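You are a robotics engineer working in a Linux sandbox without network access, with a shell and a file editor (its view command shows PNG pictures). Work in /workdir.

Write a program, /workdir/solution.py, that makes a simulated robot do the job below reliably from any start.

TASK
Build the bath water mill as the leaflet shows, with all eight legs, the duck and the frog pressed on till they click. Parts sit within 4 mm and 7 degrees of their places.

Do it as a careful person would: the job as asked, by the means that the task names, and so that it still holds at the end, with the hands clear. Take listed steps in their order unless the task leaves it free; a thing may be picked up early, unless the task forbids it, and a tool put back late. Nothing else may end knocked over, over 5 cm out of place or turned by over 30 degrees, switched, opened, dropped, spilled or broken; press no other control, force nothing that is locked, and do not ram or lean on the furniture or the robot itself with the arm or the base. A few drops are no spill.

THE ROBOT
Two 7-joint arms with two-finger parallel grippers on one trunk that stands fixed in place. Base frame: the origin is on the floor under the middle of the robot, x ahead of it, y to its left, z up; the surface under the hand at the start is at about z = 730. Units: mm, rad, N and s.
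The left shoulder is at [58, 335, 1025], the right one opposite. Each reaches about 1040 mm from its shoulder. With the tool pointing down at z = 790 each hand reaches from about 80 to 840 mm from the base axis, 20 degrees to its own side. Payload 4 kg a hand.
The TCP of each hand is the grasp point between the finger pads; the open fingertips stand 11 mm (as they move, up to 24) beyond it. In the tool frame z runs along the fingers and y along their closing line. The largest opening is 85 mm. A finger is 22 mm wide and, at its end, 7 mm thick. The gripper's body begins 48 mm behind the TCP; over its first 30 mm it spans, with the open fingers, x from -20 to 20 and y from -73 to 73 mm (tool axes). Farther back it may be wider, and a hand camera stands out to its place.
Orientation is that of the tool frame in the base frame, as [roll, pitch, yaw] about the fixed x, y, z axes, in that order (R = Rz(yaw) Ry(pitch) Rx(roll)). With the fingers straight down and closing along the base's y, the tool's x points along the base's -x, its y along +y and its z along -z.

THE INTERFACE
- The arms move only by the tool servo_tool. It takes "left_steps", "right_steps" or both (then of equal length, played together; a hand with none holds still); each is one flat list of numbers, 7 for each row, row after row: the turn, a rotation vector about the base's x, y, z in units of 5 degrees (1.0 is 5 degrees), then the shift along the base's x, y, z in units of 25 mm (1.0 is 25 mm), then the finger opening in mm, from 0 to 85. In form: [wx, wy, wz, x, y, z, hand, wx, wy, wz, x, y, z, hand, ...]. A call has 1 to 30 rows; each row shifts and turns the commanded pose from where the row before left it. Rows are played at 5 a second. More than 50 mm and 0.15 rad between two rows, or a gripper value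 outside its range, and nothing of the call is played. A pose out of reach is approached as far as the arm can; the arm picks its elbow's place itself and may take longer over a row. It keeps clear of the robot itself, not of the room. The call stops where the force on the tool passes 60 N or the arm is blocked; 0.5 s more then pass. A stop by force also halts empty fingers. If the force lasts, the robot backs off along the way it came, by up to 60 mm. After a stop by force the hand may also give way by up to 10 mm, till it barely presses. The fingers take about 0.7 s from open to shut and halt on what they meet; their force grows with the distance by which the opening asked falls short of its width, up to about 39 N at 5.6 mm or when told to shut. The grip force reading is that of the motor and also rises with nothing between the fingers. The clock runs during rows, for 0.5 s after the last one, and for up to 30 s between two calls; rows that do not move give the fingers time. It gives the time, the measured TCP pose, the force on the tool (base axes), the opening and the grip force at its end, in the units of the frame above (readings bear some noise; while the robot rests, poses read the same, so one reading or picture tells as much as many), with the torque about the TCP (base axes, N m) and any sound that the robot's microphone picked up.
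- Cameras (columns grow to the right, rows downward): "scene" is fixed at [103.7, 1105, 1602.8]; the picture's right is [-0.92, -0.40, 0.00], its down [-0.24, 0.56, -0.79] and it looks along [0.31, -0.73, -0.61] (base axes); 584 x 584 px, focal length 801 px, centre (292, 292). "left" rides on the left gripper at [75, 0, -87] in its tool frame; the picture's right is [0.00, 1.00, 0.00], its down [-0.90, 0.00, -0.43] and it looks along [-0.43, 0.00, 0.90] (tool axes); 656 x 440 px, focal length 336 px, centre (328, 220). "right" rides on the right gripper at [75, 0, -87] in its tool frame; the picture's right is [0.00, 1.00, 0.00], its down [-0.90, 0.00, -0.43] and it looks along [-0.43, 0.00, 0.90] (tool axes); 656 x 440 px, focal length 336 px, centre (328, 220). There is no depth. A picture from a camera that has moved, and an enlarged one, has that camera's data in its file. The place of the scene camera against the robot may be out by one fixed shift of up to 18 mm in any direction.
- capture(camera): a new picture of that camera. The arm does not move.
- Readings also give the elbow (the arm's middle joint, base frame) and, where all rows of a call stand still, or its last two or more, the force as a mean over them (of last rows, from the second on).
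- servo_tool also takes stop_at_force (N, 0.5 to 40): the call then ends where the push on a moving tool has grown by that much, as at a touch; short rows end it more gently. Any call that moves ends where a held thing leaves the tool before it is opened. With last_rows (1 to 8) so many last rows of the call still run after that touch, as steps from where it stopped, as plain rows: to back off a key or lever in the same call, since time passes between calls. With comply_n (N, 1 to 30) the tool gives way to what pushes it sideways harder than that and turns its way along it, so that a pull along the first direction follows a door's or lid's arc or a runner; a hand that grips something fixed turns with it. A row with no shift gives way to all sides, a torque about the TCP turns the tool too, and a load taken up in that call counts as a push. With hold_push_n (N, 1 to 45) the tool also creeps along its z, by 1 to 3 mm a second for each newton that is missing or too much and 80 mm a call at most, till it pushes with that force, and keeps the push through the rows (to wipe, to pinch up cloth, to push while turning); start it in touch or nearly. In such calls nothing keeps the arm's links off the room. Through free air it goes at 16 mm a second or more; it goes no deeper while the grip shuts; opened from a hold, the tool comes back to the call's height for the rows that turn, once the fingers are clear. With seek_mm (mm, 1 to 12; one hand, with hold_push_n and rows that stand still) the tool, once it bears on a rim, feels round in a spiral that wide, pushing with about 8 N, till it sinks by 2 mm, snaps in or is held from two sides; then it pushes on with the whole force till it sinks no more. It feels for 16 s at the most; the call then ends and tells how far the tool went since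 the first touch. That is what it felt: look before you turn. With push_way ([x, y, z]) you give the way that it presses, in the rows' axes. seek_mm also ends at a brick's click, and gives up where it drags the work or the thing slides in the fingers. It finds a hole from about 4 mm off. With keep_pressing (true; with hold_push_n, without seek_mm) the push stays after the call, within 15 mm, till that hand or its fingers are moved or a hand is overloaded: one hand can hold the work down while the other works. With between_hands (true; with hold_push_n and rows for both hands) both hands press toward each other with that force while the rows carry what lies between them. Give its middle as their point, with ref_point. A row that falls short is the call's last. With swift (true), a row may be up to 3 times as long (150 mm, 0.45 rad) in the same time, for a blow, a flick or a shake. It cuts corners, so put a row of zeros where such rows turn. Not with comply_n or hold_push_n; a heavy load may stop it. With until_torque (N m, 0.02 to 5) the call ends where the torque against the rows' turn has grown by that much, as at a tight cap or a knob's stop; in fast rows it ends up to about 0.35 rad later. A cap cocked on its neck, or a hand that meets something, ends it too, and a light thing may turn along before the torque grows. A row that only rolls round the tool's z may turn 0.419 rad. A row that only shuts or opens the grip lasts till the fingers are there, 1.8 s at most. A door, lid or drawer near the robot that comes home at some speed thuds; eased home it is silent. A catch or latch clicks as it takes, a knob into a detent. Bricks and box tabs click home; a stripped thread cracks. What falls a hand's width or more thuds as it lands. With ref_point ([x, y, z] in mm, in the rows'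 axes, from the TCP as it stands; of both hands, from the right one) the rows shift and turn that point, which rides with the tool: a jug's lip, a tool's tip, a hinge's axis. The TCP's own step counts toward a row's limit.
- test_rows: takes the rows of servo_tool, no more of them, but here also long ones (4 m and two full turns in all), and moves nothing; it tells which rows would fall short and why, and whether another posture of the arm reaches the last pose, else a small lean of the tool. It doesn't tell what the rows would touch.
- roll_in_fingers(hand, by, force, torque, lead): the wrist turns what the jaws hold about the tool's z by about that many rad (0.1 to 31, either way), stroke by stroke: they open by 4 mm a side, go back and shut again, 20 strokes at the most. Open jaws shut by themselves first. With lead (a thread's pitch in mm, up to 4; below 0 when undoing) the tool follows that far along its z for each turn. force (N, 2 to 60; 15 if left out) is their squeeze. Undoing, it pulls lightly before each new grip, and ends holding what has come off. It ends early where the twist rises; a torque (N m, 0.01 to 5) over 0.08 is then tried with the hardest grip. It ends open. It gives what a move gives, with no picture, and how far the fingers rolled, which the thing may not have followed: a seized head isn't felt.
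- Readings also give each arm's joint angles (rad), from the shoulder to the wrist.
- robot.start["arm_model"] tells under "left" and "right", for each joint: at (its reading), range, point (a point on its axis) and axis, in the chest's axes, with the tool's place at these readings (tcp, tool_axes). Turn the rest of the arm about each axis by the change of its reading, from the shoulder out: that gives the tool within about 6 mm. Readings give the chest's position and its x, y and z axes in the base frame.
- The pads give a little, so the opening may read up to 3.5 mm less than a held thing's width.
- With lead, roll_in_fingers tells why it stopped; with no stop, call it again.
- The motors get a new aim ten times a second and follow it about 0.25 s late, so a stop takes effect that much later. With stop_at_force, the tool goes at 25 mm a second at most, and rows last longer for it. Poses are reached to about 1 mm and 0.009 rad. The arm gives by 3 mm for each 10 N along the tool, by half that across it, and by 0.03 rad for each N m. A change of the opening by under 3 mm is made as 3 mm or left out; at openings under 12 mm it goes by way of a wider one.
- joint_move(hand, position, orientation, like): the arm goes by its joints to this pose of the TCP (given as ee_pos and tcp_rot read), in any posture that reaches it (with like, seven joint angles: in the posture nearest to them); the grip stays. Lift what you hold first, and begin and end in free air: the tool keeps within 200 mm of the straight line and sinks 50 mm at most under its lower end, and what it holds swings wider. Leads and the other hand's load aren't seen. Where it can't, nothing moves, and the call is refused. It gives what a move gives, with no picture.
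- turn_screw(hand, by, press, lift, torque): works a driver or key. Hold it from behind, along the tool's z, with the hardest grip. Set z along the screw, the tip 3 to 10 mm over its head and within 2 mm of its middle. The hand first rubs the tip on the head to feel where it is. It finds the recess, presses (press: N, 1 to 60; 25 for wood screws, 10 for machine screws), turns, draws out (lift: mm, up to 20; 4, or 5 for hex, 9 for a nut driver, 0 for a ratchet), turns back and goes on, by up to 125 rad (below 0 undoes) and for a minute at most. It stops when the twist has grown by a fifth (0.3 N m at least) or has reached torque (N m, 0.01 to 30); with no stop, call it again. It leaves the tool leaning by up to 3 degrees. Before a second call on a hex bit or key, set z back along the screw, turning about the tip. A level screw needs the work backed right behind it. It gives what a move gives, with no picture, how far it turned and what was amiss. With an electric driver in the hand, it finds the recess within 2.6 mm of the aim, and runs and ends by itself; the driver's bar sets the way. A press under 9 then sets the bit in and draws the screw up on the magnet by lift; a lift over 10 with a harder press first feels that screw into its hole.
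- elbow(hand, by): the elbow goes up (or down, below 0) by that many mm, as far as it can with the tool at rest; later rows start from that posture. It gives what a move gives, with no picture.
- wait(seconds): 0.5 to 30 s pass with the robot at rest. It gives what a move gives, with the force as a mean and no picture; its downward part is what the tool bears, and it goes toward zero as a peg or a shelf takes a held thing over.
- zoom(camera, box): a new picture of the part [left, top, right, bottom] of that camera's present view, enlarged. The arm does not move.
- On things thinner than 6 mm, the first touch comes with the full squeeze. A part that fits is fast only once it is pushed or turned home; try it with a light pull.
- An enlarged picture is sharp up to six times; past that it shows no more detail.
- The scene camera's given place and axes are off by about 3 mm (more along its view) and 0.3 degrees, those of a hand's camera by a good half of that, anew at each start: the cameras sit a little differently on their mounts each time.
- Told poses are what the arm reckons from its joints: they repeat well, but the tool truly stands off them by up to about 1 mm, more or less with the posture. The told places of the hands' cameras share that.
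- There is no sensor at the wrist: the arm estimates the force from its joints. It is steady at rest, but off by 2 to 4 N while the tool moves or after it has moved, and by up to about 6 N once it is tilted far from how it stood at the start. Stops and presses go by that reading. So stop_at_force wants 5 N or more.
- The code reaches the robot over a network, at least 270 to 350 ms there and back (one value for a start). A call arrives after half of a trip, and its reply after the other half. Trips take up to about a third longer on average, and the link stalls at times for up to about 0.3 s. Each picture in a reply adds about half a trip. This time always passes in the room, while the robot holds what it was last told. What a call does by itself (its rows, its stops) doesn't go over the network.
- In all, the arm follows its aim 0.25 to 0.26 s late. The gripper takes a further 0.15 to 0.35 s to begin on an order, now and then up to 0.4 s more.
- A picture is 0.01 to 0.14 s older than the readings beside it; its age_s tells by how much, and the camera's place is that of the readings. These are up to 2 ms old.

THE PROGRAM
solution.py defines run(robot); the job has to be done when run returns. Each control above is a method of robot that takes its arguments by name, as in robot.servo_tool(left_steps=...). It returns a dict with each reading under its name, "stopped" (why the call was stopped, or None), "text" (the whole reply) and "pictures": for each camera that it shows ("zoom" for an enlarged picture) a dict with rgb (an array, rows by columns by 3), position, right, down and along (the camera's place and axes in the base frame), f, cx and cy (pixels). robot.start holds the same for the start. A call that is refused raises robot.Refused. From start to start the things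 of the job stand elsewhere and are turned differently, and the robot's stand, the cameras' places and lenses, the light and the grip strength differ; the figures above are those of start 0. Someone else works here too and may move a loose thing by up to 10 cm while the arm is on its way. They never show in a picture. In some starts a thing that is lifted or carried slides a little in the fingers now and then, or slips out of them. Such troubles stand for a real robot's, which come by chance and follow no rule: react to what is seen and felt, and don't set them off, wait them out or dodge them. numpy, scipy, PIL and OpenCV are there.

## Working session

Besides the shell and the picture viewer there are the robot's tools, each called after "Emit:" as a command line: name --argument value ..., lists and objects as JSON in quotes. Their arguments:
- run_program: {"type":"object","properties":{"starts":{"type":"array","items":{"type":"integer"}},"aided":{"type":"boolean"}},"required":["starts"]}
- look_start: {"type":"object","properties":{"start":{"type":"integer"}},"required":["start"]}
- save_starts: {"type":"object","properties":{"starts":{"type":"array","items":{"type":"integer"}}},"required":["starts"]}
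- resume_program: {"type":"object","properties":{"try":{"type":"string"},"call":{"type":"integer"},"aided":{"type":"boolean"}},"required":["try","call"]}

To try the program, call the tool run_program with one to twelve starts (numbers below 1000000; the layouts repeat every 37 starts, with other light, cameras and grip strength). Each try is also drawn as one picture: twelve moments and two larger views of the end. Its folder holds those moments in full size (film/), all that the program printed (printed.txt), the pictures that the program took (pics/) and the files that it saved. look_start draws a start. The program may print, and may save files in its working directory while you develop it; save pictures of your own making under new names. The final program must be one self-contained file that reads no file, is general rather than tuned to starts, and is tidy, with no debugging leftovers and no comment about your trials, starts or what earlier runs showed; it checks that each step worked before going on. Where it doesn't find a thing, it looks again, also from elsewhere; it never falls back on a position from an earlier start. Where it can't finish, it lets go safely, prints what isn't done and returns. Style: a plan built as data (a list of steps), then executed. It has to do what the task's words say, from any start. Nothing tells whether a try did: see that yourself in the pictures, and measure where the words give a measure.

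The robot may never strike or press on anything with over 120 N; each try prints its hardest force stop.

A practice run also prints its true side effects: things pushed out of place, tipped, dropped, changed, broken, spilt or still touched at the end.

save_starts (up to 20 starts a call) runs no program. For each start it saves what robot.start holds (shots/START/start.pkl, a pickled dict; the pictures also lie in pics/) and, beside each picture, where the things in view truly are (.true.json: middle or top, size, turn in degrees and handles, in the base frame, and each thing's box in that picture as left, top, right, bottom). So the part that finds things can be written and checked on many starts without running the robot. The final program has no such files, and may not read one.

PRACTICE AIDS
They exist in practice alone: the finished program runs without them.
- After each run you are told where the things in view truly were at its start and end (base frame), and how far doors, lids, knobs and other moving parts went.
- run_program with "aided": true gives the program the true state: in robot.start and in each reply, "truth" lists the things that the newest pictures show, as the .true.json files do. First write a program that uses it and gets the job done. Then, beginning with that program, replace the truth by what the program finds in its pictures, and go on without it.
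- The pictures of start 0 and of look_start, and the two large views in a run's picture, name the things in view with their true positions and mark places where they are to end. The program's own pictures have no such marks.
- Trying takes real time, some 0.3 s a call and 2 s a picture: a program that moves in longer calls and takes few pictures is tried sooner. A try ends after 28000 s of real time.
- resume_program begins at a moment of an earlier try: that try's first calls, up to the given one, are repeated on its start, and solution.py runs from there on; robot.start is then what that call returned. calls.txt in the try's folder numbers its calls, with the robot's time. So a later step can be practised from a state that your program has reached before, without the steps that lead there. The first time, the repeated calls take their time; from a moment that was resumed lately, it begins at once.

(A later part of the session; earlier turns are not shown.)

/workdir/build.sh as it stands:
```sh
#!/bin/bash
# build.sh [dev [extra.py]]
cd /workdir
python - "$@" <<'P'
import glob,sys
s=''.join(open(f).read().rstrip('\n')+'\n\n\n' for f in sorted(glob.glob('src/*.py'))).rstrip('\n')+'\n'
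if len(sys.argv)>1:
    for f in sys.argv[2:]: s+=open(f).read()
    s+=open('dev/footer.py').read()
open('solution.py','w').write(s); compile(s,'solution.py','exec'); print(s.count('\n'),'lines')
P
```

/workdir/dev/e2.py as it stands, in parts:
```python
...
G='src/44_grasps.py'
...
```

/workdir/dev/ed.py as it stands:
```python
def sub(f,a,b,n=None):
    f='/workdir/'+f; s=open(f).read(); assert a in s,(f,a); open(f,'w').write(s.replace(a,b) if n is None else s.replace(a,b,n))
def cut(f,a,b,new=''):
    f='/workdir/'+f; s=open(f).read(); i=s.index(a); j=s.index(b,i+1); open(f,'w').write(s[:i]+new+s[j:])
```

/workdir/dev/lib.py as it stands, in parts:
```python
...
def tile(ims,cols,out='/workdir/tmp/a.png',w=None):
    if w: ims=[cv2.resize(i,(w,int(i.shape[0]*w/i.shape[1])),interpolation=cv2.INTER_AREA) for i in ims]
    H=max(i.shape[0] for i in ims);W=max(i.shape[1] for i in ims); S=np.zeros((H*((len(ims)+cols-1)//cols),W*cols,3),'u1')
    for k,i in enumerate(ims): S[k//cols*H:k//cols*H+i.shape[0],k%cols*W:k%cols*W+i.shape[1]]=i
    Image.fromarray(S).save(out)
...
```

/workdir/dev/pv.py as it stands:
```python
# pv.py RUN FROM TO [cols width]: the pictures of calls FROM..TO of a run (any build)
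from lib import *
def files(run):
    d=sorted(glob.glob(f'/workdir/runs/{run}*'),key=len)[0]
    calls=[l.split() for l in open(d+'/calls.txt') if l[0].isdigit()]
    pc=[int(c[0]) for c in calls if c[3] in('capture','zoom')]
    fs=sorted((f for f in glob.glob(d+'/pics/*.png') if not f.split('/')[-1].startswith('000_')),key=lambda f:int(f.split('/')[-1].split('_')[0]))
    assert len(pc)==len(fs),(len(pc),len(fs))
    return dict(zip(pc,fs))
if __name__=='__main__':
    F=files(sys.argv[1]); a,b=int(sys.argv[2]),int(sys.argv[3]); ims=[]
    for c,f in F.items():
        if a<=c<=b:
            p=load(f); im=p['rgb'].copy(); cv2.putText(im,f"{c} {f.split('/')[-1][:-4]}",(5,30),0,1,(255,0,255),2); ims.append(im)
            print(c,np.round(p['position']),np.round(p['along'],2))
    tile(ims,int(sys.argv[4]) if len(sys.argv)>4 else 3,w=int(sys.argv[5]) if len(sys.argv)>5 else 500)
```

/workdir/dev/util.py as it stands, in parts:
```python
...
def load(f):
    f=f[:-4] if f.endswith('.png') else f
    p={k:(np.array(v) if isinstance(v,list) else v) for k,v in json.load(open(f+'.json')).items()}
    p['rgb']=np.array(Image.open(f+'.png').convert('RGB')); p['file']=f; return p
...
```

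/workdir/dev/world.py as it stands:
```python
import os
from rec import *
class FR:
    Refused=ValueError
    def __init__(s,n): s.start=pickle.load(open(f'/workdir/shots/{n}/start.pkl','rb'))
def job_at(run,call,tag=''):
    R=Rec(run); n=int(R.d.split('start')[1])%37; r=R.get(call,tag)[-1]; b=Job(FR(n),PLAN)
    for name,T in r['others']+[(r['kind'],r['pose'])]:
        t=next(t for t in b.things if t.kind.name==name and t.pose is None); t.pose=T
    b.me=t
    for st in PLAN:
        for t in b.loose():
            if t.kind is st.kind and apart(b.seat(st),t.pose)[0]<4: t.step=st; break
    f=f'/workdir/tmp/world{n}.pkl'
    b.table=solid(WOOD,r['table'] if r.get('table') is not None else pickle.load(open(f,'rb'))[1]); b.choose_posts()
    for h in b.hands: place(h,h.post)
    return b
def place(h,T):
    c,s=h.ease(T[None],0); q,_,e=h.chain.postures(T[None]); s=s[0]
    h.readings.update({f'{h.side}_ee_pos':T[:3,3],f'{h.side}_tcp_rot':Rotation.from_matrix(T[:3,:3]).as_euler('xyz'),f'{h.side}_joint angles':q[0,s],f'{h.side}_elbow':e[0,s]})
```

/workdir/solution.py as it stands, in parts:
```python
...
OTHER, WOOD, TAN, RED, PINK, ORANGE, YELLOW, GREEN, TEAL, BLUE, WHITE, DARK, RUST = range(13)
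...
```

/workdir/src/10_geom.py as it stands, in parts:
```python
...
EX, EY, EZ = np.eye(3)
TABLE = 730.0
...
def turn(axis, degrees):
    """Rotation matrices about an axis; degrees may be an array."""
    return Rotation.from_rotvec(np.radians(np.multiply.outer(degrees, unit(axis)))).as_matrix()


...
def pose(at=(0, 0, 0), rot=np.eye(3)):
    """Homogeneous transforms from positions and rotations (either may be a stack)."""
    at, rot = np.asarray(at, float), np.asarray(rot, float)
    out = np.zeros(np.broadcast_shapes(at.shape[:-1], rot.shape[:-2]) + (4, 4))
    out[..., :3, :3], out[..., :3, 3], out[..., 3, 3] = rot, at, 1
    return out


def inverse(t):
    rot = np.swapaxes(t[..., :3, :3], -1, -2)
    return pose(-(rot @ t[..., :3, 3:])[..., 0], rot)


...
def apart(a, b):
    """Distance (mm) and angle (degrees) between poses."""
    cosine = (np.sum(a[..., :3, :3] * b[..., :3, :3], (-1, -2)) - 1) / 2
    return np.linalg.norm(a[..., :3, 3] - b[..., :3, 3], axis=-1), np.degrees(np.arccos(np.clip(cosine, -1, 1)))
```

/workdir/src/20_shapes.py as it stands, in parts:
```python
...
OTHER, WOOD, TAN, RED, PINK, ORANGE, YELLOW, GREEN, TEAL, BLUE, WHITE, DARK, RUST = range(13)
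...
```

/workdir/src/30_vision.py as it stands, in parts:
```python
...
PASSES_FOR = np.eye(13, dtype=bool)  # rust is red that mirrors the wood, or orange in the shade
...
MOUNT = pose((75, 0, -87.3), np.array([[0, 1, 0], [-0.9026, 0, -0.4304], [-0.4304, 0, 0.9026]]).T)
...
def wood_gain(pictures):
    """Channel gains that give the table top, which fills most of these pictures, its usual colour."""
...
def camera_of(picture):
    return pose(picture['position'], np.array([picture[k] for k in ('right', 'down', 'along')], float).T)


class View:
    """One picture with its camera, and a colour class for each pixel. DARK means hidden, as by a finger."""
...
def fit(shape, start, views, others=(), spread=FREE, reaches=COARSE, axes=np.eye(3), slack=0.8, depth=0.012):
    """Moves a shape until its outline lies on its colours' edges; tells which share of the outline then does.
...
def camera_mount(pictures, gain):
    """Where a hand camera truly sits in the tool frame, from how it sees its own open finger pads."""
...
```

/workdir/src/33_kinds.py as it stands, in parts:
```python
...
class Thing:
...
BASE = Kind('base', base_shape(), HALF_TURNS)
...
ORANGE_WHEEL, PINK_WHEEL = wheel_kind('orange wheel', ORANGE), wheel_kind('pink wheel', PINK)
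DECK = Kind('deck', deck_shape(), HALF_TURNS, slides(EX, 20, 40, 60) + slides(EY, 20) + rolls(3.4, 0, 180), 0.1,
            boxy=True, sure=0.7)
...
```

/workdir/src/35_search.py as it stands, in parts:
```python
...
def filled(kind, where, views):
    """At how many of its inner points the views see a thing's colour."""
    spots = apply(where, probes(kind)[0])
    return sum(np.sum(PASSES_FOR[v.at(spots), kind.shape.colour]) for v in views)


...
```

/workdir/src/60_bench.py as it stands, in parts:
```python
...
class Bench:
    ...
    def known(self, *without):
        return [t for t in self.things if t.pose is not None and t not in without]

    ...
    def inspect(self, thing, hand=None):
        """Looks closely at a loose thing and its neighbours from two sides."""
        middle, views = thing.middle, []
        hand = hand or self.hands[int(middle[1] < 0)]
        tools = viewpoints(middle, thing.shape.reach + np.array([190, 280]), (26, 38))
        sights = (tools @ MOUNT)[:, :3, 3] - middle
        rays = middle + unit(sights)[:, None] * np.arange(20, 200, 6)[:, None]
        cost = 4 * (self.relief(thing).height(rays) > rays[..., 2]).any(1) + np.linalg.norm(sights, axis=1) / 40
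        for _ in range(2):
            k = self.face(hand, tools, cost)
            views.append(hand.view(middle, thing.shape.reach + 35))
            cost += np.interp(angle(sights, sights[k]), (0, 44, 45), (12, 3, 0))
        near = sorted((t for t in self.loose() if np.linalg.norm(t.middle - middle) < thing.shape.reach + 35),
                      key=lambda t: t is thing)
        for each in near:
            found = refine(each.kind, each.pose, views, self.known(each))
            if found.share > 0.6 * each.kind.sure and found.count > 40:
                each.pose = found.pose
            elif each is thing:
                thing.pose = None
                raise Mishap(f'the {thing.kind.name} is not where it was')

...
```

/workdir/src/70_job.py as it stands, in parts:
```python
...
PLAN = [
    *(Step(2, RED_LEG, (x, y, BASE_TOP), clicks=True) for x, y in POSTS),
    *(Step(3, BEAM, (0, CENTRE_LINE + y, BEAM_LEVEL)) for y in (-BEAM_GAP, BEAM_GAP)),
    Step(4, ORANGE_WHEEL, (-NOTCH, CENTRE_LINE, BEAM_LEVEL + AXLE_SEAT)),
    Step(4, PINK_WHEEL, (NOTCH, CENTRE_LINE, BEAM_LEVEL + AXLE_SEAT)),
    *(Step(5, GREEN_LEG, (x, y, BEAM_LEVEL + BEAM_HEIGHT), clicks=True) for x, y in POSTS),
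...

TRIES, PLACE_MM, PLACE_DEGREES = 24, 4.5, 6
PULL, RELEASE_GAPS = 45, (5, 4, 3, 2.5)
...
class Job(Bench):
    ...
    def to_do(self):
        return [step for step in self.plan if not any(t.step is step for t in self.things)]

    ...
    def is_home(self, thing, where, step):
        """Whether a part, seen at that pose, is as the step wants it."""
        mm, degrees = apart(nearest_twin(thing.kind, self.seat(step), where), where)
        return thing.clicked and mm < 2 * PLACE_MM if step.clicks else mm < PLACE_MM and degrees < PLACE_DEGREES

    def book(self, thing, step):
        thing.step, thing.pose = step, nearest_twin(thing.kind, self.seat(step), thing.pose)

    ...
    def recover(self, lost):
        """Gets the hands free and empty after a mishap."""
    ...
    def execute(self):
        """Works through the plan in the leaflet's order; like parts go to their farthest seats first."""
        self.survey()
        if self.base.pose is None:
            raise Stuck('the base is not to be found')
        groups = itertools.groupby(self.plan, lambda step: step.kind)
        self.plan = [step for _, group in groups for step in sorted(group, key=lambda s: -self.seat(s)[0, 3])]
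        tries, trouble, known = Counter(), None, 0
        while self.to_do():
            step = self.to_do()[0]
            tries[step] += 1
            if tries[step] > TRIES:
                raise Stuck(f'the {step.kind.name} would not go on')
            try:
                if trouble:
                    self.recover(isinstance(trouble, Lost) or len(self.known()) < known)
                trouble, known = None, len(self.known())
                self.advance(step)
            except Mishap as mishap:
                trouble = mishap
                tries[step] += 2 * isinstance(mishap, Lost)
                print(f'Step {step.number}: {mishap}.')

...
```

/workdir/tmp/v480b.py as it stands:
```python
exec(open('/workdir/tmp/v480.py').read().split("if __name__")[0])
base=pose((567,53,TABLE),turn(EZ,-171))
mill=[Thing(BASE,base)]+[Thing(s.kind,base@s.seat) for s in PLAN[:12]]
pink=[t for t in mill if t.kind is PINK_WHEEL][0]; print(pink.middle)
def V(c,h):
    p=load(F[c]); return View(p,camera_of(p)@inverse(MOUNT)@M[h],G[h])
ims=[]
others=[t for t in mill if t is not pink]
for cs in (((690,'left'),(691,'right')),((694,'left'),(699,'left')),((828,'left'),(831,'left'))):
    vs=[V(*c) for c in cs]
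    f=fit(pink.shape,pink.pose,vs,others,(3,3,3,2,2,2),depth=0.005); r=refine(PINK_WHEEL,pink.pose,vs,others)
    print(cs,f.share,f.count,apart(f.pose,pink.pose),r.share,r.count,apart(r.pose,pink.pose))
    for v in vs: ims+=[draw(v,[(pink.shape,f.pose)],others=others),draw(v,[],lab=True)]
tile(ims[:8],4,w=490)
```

View /workdir/tmp/a.png

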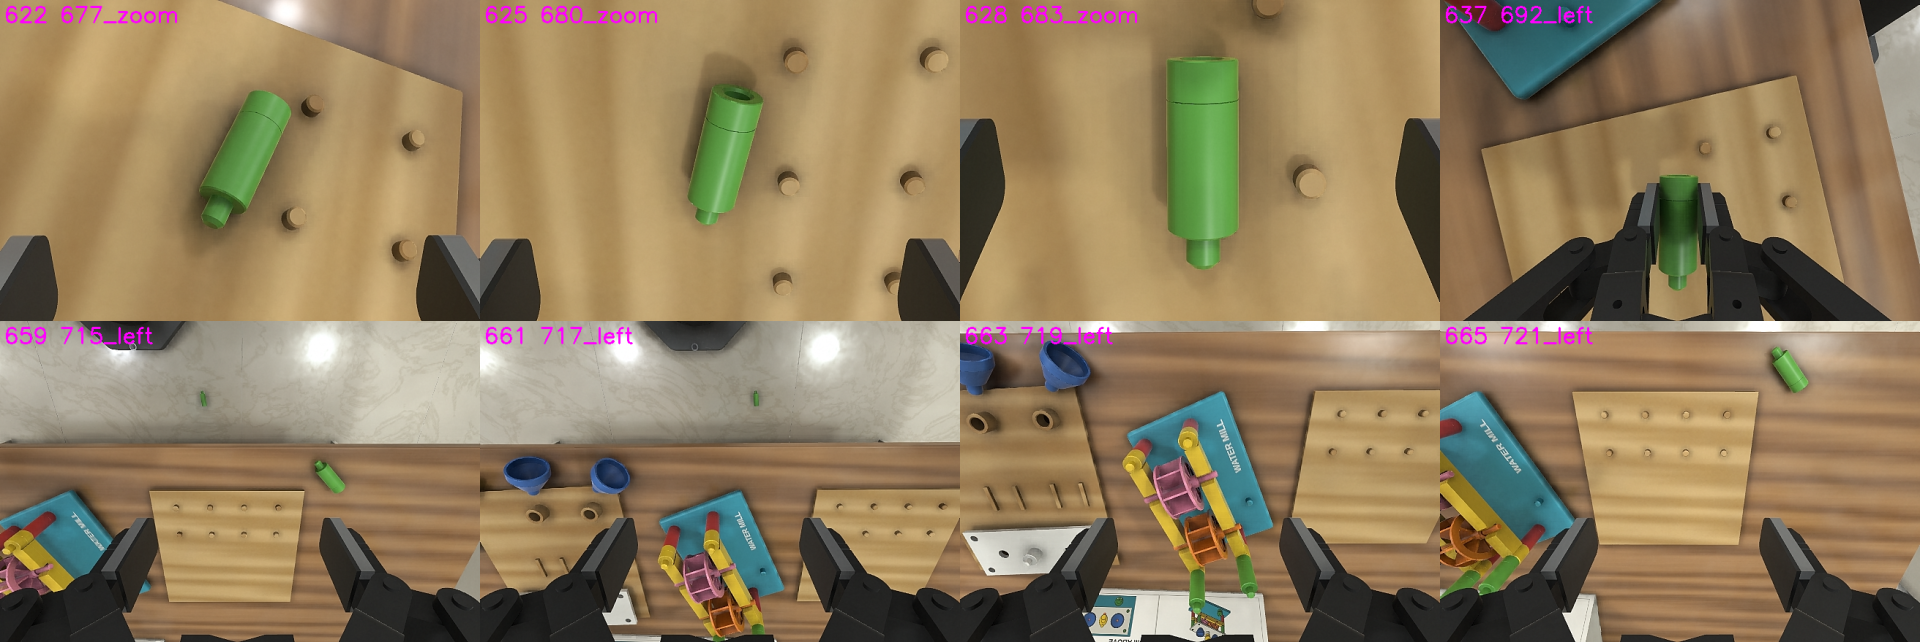

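```bash
cd /workdir/dev; cat > ../tmp/pinks.py <<'E'
import sys;sys.path.insert(0,'/workdir/dev')
import lib
from lib import *
from pv import files
from multiprocessing import Pool
B={480:(567,53,-171),481:(593,100,-157),482:(550,-61,172),483:(596,42,6),484:(523,73,-88),485:(519,28,175),486:(450,-32,-146),487:(578,-9,-95),488:(445,-87,87),489:(678,91,-33),490:(522,81,-94),491:(472,24,33)}
def one(s):
    run=f'052_start{s}'; F=files(run); G={};M={}
    for h in('left','right'):
        fs=[f for f in F.values() if f.endswith(h+'.png')][:6]; ps=[load(f) for f in fs]; G[h]=wood_gain(ps); M[h]=camera_mount(ps,G[h])
    def V(c,h):
        p=load(F[c]); return View(p,camera_of(p)@inverse(MOUNT)@M[h],G[h])
    base=pose((*B[s][:2],TABLE),turn(EZ,B[s][2]))
    mill=[Thing(BASE,base)]+[Thing(t.kind,base@t.seat) for t in PLAN[:8]]
    pink,orange=mill[-1],mill[-2]; out=[]
    pairs=[c for c in F if c+1 in F and not F[c].endswith('zoom.png') and F[c+1].endswith('zoom.png') and 450<c<800]
    pairs=[c for c in pairs if c+3 not in F and c-3 not in F]
    for c in pairs:
        h=F[c].split('_')[-1][:-4]; vs=[V(c,h),V(c+1,'left' if h=='right' else 'right')]
        if filled(PINK_WHEEL,pink.pose,vs[1:])<10 or filled(DECK,base@PLAN[12].seat,vs[1:])>25: continue
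        r=[]
        for t,on in((orange,0),(pink,0),(pink,1)):
            PASSES_FOR[RED,PINK]=on
            f=fit(t.shape,t.pose,vs,[u for u in mill if u is not t],(3,3,3,2,2,2),depth=0.005); r+=[f.share,apart(f.pose,t.pose)[0]]
        PASSES_FOR[RED,PINK]=0
        out.append((c,f.count,*r))
    return s,np.array(out)
with Pool(2) as p:
    for s,o in p.map(one,B): print(s); print(o)
E
time python3 ../tmp/pinks.py
```

```text
480
[[500.   225.     0.7    1.36   0.63   1.37   0.71   1.36]
 [545.    71.     0.58   1.41   0.44   1.45   0.66   1.51]
 [600.    84.     0.48   1.3    0.42   0.76   0.56   0.73]
 [647.   235.     0.6    1.33   0.49   2.23   0.58   2.01]
 [690.   204.     0.6    0.8    0.33   0.72   0.41   0.76]]
481
[[527.   228.     0.65   1.59   0.64   1.28   0.7    1.3 ]
 [573.    95.     0.51   3.4    0.39   3.57   0.54   3.76]
 [618.   199.     0.47   2.26   0.39   2.     0.59   2.85]]
482
[[469.   232.     0.7    2.66   0.59   0.97   0.65   1.  ]
 [510.    82.     0.46   1.06   0.41   0.43   0.43   0.57]
 [560.    99.     0.54   2.79   0.39   1.52   0.58   1.74]
 [602.   177.     0.66   1.58   0.45   1.17   0.49   1.16]
 [654.   228.     0.5    1.11   0.54   0.88   0.6    0.82]]
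483
[[484.   215.     0.9    2.36   0.62   2.6    0.64   2.6 ]
 [534.   179.     0.84   2.33   0.45   3.47   0.52   3.37]
 [583.   171.     0.61   1.5    0.52   2.61   0.55   1.41]
 [625.    88.     0.74   1.5    0.44   1.46   0.54   1.4 ]
 [672.    89.     0.57   1.35   0.49   1.31   0.53   1.29]]
484
[[754.   215.     0.55   1.37   0.63   3.03   0.71   3.04]]
485
[[458.    96.     0.57   1.01   0.38   1.67   0.49   1.74]
 [510.    79.     0.43   1.84   0.34   2.76   0.46   2.77]
 [574.   124.     0.53   1.52   0.41   1.68   0.58   1.83]
 [629.   220.     0.53   1.94   0.49   2.44   0.55   2.29]]
486
[[455.   219.     0.6    2.8    0.82   2.79   0.82   2.79]
 [495.   132.     0.45   2.01   0.46   2.57   0.47   2.54]
 [549.   143.     0.58   1.14   0.44   2.37   0.68   2.57]
 [605.   152.     0.49   2.71   0.5    2.37   0.53   2.52]
 [659.   165.     0.61   2.28   0.5    3.62   0.76   3.84]]
487
[[465.   266.     0.45   1.15   0.41   1.98   0.49   1.92]
 [517.   148.     0.52   0.86   0.5    1.1    0.57   1.16]
 [570.   279.     0.49   0.75   0.54   1.76   0.62   1.73]
 [622.   206.     0.53   0.72   0.53   0.97   0.59   1.03]]
488
[[535.   293.     0.39   1.84   0.66   1.82   0.69   1.74]
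 [588.   236.     0.55   1.31   0.4    1.23   0.46   1.18]
 [632.    88.     0.75   1.2    0.47   0.58   0.63   0.58]
 [677.   206.     0.59   1.16   0.51   0.59   0.64   0.62]
 [764.    89.     0.6    0.91   0.4    0.23   0.56   0.39]]
489
[[475.   160.     0.64   0.79   0.72   1.28   0.73   1.22]
 [525.   118.     0.52   0.87   0.42   1.53   0.65   1.2 ]
 [580.   177.     0.47   0.89   0.45   1.02   0.43   0.9 ]
 [621.   157.     0.57   1.32   0.46   0.85   0.49   0.86]]
490
[[582.   205.     0.69   2.84   0.59   2.19   0.68   2.24]
 [646.   296.     0.33   1.9    0.48   1.64   0.51   1.66]
 [716.   165.     0.5    2.72   0.4    2.91   0.55   3.02]
 [774.   256.     0.3    2.36   0.47   2.1    0.49   2.52]]
491
[[494.   217.     0.5    1.83   0.73   2.41   0.73   2.38]
 [537.   225.     0.52   1.41   0.57   1.62   0.62   1.54]
 [588.   191.     0.48   1.35   0.42   2.06   0.48   1.84]
 [644.   203.     0.55   1.13   0.48   2.46   0.56   2.37]
 [691.   121.     0.7    1.71   0.5    1.43   0.56   1.39]]
real	0m12.470s
user	0m22.470s
sys	0m0.582s
```

```bash
cd /workdir; grep -n -A14 "^def nearest_twin" src/*.py; grep -n "inspect(" src/*.py; grep -n "PASSES_FOR" src/*.py; cat dev/resume.py | head -60
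```

```text
src/44_grasps.py:154:def nearest_twin(kind, target, where):
src/44_grasps.py-155-    """The pose nearest to where in which the part would be the same as at the target."""
src/44_grasps.py-156-    twins = target @ kind.twins
src/44_grasps.py-157-    twin = twins[apart(twins, where)[1].argmin()]
src/44_grasps.py-158-    if len(twins) <= 2:
src/44_grasps.py-159-        return twin
src/44_grasps.py-160-    axis = HANDLING[kind].axis
src/44_grasps.py-161-    return pose(twin[:3, 3], align(where[:3, :3] @ axis, twin[:3, :3] @ axis) @ where[:3, :3])
src/44_grasps.py-162-
src/44_grasps.py-163-
src/60_bench.py:209:    def inspect(self, thing, hand=None):
src/70_job.py:101:                self.inspect(thing)
src/70_job.py:110:            self.inspect(thing)
src/70_job.py:133:            self.inspect(unseen[0], move and move.hand)
src/30_vision.py:9:PASSES_FOR = np.eye(13, dtype=bool)  # rust is red that mirrors the wood, or orange in the shade
src/30_vision.py:10:PASSES_FOR[RUST, [RED, ORANGE]] = True
src/30_vision.py:160:    inside = np.cumsum(PASSES_FOR[seen, colours[:, None]], 1)
src/35_search.py:127:    return sum(np.sum(PASSES_FOR[v.at(spots), kind.shape.colour]) for v in views)
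# resume.py RUN CALL [extra code] -> tmp/r.py
from world import *
import base64
run,call=sys.argv[1],int(sys.argv[2]); R=Rec(run)
if os.path.exists(R.d+'/states.pkl'):
    S=pickle.load(open(R.d+'/states.pkl','rb')); print(list(S)) if call not in S else 0; st=S[call]
else:
    r=[r for r in R.r if r['call']>=call and r['kind']][0]; b=job_at(run,r['call'],r['tag'])
    for h in b.hands: h.gain=wood_gain([load(f) for f in sorted(glob.glob(R.d+f'/pics/0[0-9][0-9]_{h.side}.png'))[1:10]])
    st=dict(things=[(t.pose,t.step and PLAN.index(t.step),bool(t.step and t.step.clicks)) for t in b.things],table=b.table.corners,
      hands=[dict(mount=h.mount,gain=h.gain,post=h.post,post_bones=h.post_bones,bias=None,lens=dict(f=h.lens['f'],cx=h.lens['cx'],cy=h.lens['cy'],rgb=np.zeros((440,656,0)))) for h in b.hands],
      start={k:v for k,v in b.hands[0].readings.items() if k in('arm_model','chest position','chest axes')})
st['call']=call
open('/workdir/tmp/r.py','w').write(f"RESUME={base64.b64encode(pickle.dumps(st))!r}\n"+'\n'.join(sys.argv[3:])+'\n')
print(sum(k is not None for _,k,_ in st['things']),'built')
```

```bash
cd /workdir/dev; python3 - <<'E'
from ed import *
sub('src/30_vision.py','''PASSES_FOR = np.eye(13, dtype=bool)  # rust is red that mirrors the wood, or orange in the shade
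PASSES_FOR[RUST, [RED, ORANGE]] = True
''','''PASSES_FOR = np.eye(13, dtype=bool)
PASSES_FOR[RUST, [RED, ORANGE]] = True  # rust is red that mirrors the wood, or orange in the shade
PASSES_FOR[RED, PINK] = True  # pink looks red in the light that comes off the yellow beams
''')
sub('src/60_bench.py','''    def inspect(self, thing, hand=None):
        """Looks closely at a loose thing and its neighbours from two sides."""
''','''    def inspect(self, thing, hand=None, least=0.6):
        """Looks closely at a loose thing and its neighbours from two sides; least: how sure it has to be of it."""
''')
sub('src/60_bench.py','''            if found.share > 0.6 * each.kind.sure and found.count > 40:
''','''            if found.share > (least if each is thing else 0.6) * each.kind.sure and found.count > 40:
''')
sub('src/70_job.py','''    def book(self, thing, step):
''','''    def home_of(self, thing):
        """The open step at whose seat a loose part sits, or None."""
        return next((s for s in self.to_do() if s.kind is thing.kind and self.is_home(thing, thing.pose, s)), None)

    def book(self, thing, step):
''')
sub('src/70_job.py','''            self.inspect(thing)
            home = [s for s in self.to_do() if s.kind is thing.kind and self.is_home(thing, thing.pose, s)]
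            if home:
                self.book(thing, home[0])
                continue
''','''            self.inspect(thing, least=0.4 if self.home_of(thing) else 0.6)
            home = self.home_of(thing)
            if home:
                self.book(thing, home)
                continue
''')
sub('src/70_job.py','''                if trouble:
                    self.recover(isinstance(trouble, Lost) or len(self.known()) < known)
''','''                if trouble:
                    lost = isinstance(trouble, Lost) or len(self.known()) < known
                    tries[step] += 2 * lost
                    self.recover(lost)
''')
sub('src/70_job.py','''                tries[step] += 2 * isinstance(mishap, Lost)
''','')
E
sed -i 's/^TRIES, PLACE_MM, PLACE_DEGREES = 24,/TRIES, PLACE_MM, PLACE_DEGREES = 30,/' ../src/70_job.py
python3 ../tmp/v480b.py; cd ..; ./build.sh; awk 'length>120' solution.py; python3 -m pyflakes solution.py 2>&1 | head; diff old/solution_052.py solution.py
```

```text
left [0.92 0.88 0.82] [ 72.34  -0.35 -85.23]
right [0.87 0.81 0.77] [ 76.03   1.22 -89.12]
[528.15  26.6  812.3 ]
((690, 'left'), (691, 'right')) 0.4292929292929293 193 (np.float64(0.7944666614559307), np.float64(1.9661198738696484)) 0.3686868686868687 193 (np.float64(0.8844911372366715), np.float64(8.631077497951036))
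((694, 'left'), (699, 'left')) 0.6908212560386473 202 (np.float64(1.6746183452028978), np.float64(0.5627348420832634)) 0.6889952153110048 204 (np.float64(1.785281173409299), np.float64(0.662484906758453))
((828, 'left'), (831, 'left')) 0.6650943396226415 207 (np.float64(2.1915597668743323), np.float64(0.586649400262617)) 0.6915887850467289 209 (np.float64(2.2363763170654174), np.float64(1.1808854339308301))
2143 lines
python3.13: No module named pyflakes
288,289c288,290
< PASSES_FOR = np.eye(13, dtype=bool)  # rust is red that mirrors the wood, or orange in the shade
< PASSES_FOR[RUST, [RED, ORANGE]] = True
---
> PASSES_FOR = np.eye(13, dtype=bool)
> PASSES_FOR[RUST, [RED, ORANGE]] = True  # rust is red that mirrors the wood, or orange in the shade
> PASSES_FOR[RED, PINK] = True  # pink looks red in the light that comes off the yellow beams
1643,1644c1644,1645
<     def inspect(self, thing, hand=None):
<         """Looks closely at a loose thing and its neighbours from two sides."""
---
>     def inspect(self, thing, hand=None, least=0.6):
>         """Looks closely at a loose thing and its neighbours from two sides; least: how sure it has to be of it."""
1659c1660
<             if found.share > 0.6 * each.kind.sure and found.count > 40:
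---
>             if found.share > (least if each is thing else 0.6) * each.kind.sure and found.count > 40:
1733c1734
< TRIES, PLACE_MM, PLACE_DEGREES = 24, 4.5, 6
---
> TRIES, PLACE_MM, PLACE_DEGREES = 30, 4.5, 6
1762a1764,1767
>     def home_of(self, thing):
>         """The open step at whose seat a loose part sits, or None."""
>         return next((s for s in self.to_do() if s.kind is thing.kind and self.is_home(thing, thing.pose, s)), None)
> 
1817,1818c1822,1823
<             self.inspect(thing)
<             home = [s for s in self.to_do() if s.kind is thing.kind and self.is_home(thing, thing.pose, s)]
---
>             self.inspect(thing, least=0.4 if self.home_of(thing) else 0.6)
>             home = self.home_of(thing)
1820c1825
<                 self.book(thing, home[0])
---
>                 self.book(thing, home)
2104c2109,2111
<                     self.recover(isinstance(trouble, Lost) or len(self.known()) < known)
---
>                     lost = isinstance(trouble, Lost) or len(self.known()) < known
>                     tries[step] += 2 * lost
>                     self.recover(lost)
2109d2115
<                 tries[step] += 2 * isinstance(mishap, Lost)
```

```bash
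cd /workdir/dev; cat > ends.py <<'E'
# ends.py RUNPREFIX START...: the last pictures of each try
from lib import *
from pv import files
ims=[]
for s in sys.argv[2:]:
    F=files(f'{sys.argv[1]}_start{s}'); cs=sorted(F)[-2:]
    for c in cs:
        im=load(F[c])['rgb'].copy(); cv2.putText(im,s,(5,36),0,1.2,(255,0,255),3); ims.append(im)
tile(ims,4,w=490)
E
python3 ends.py 052 482 483 484 485 486 487 488 489 490 491; cp ../solution.py ../old/solution_053.py; cp -r ../src ../old/src_053
```

```text
(no output)
```

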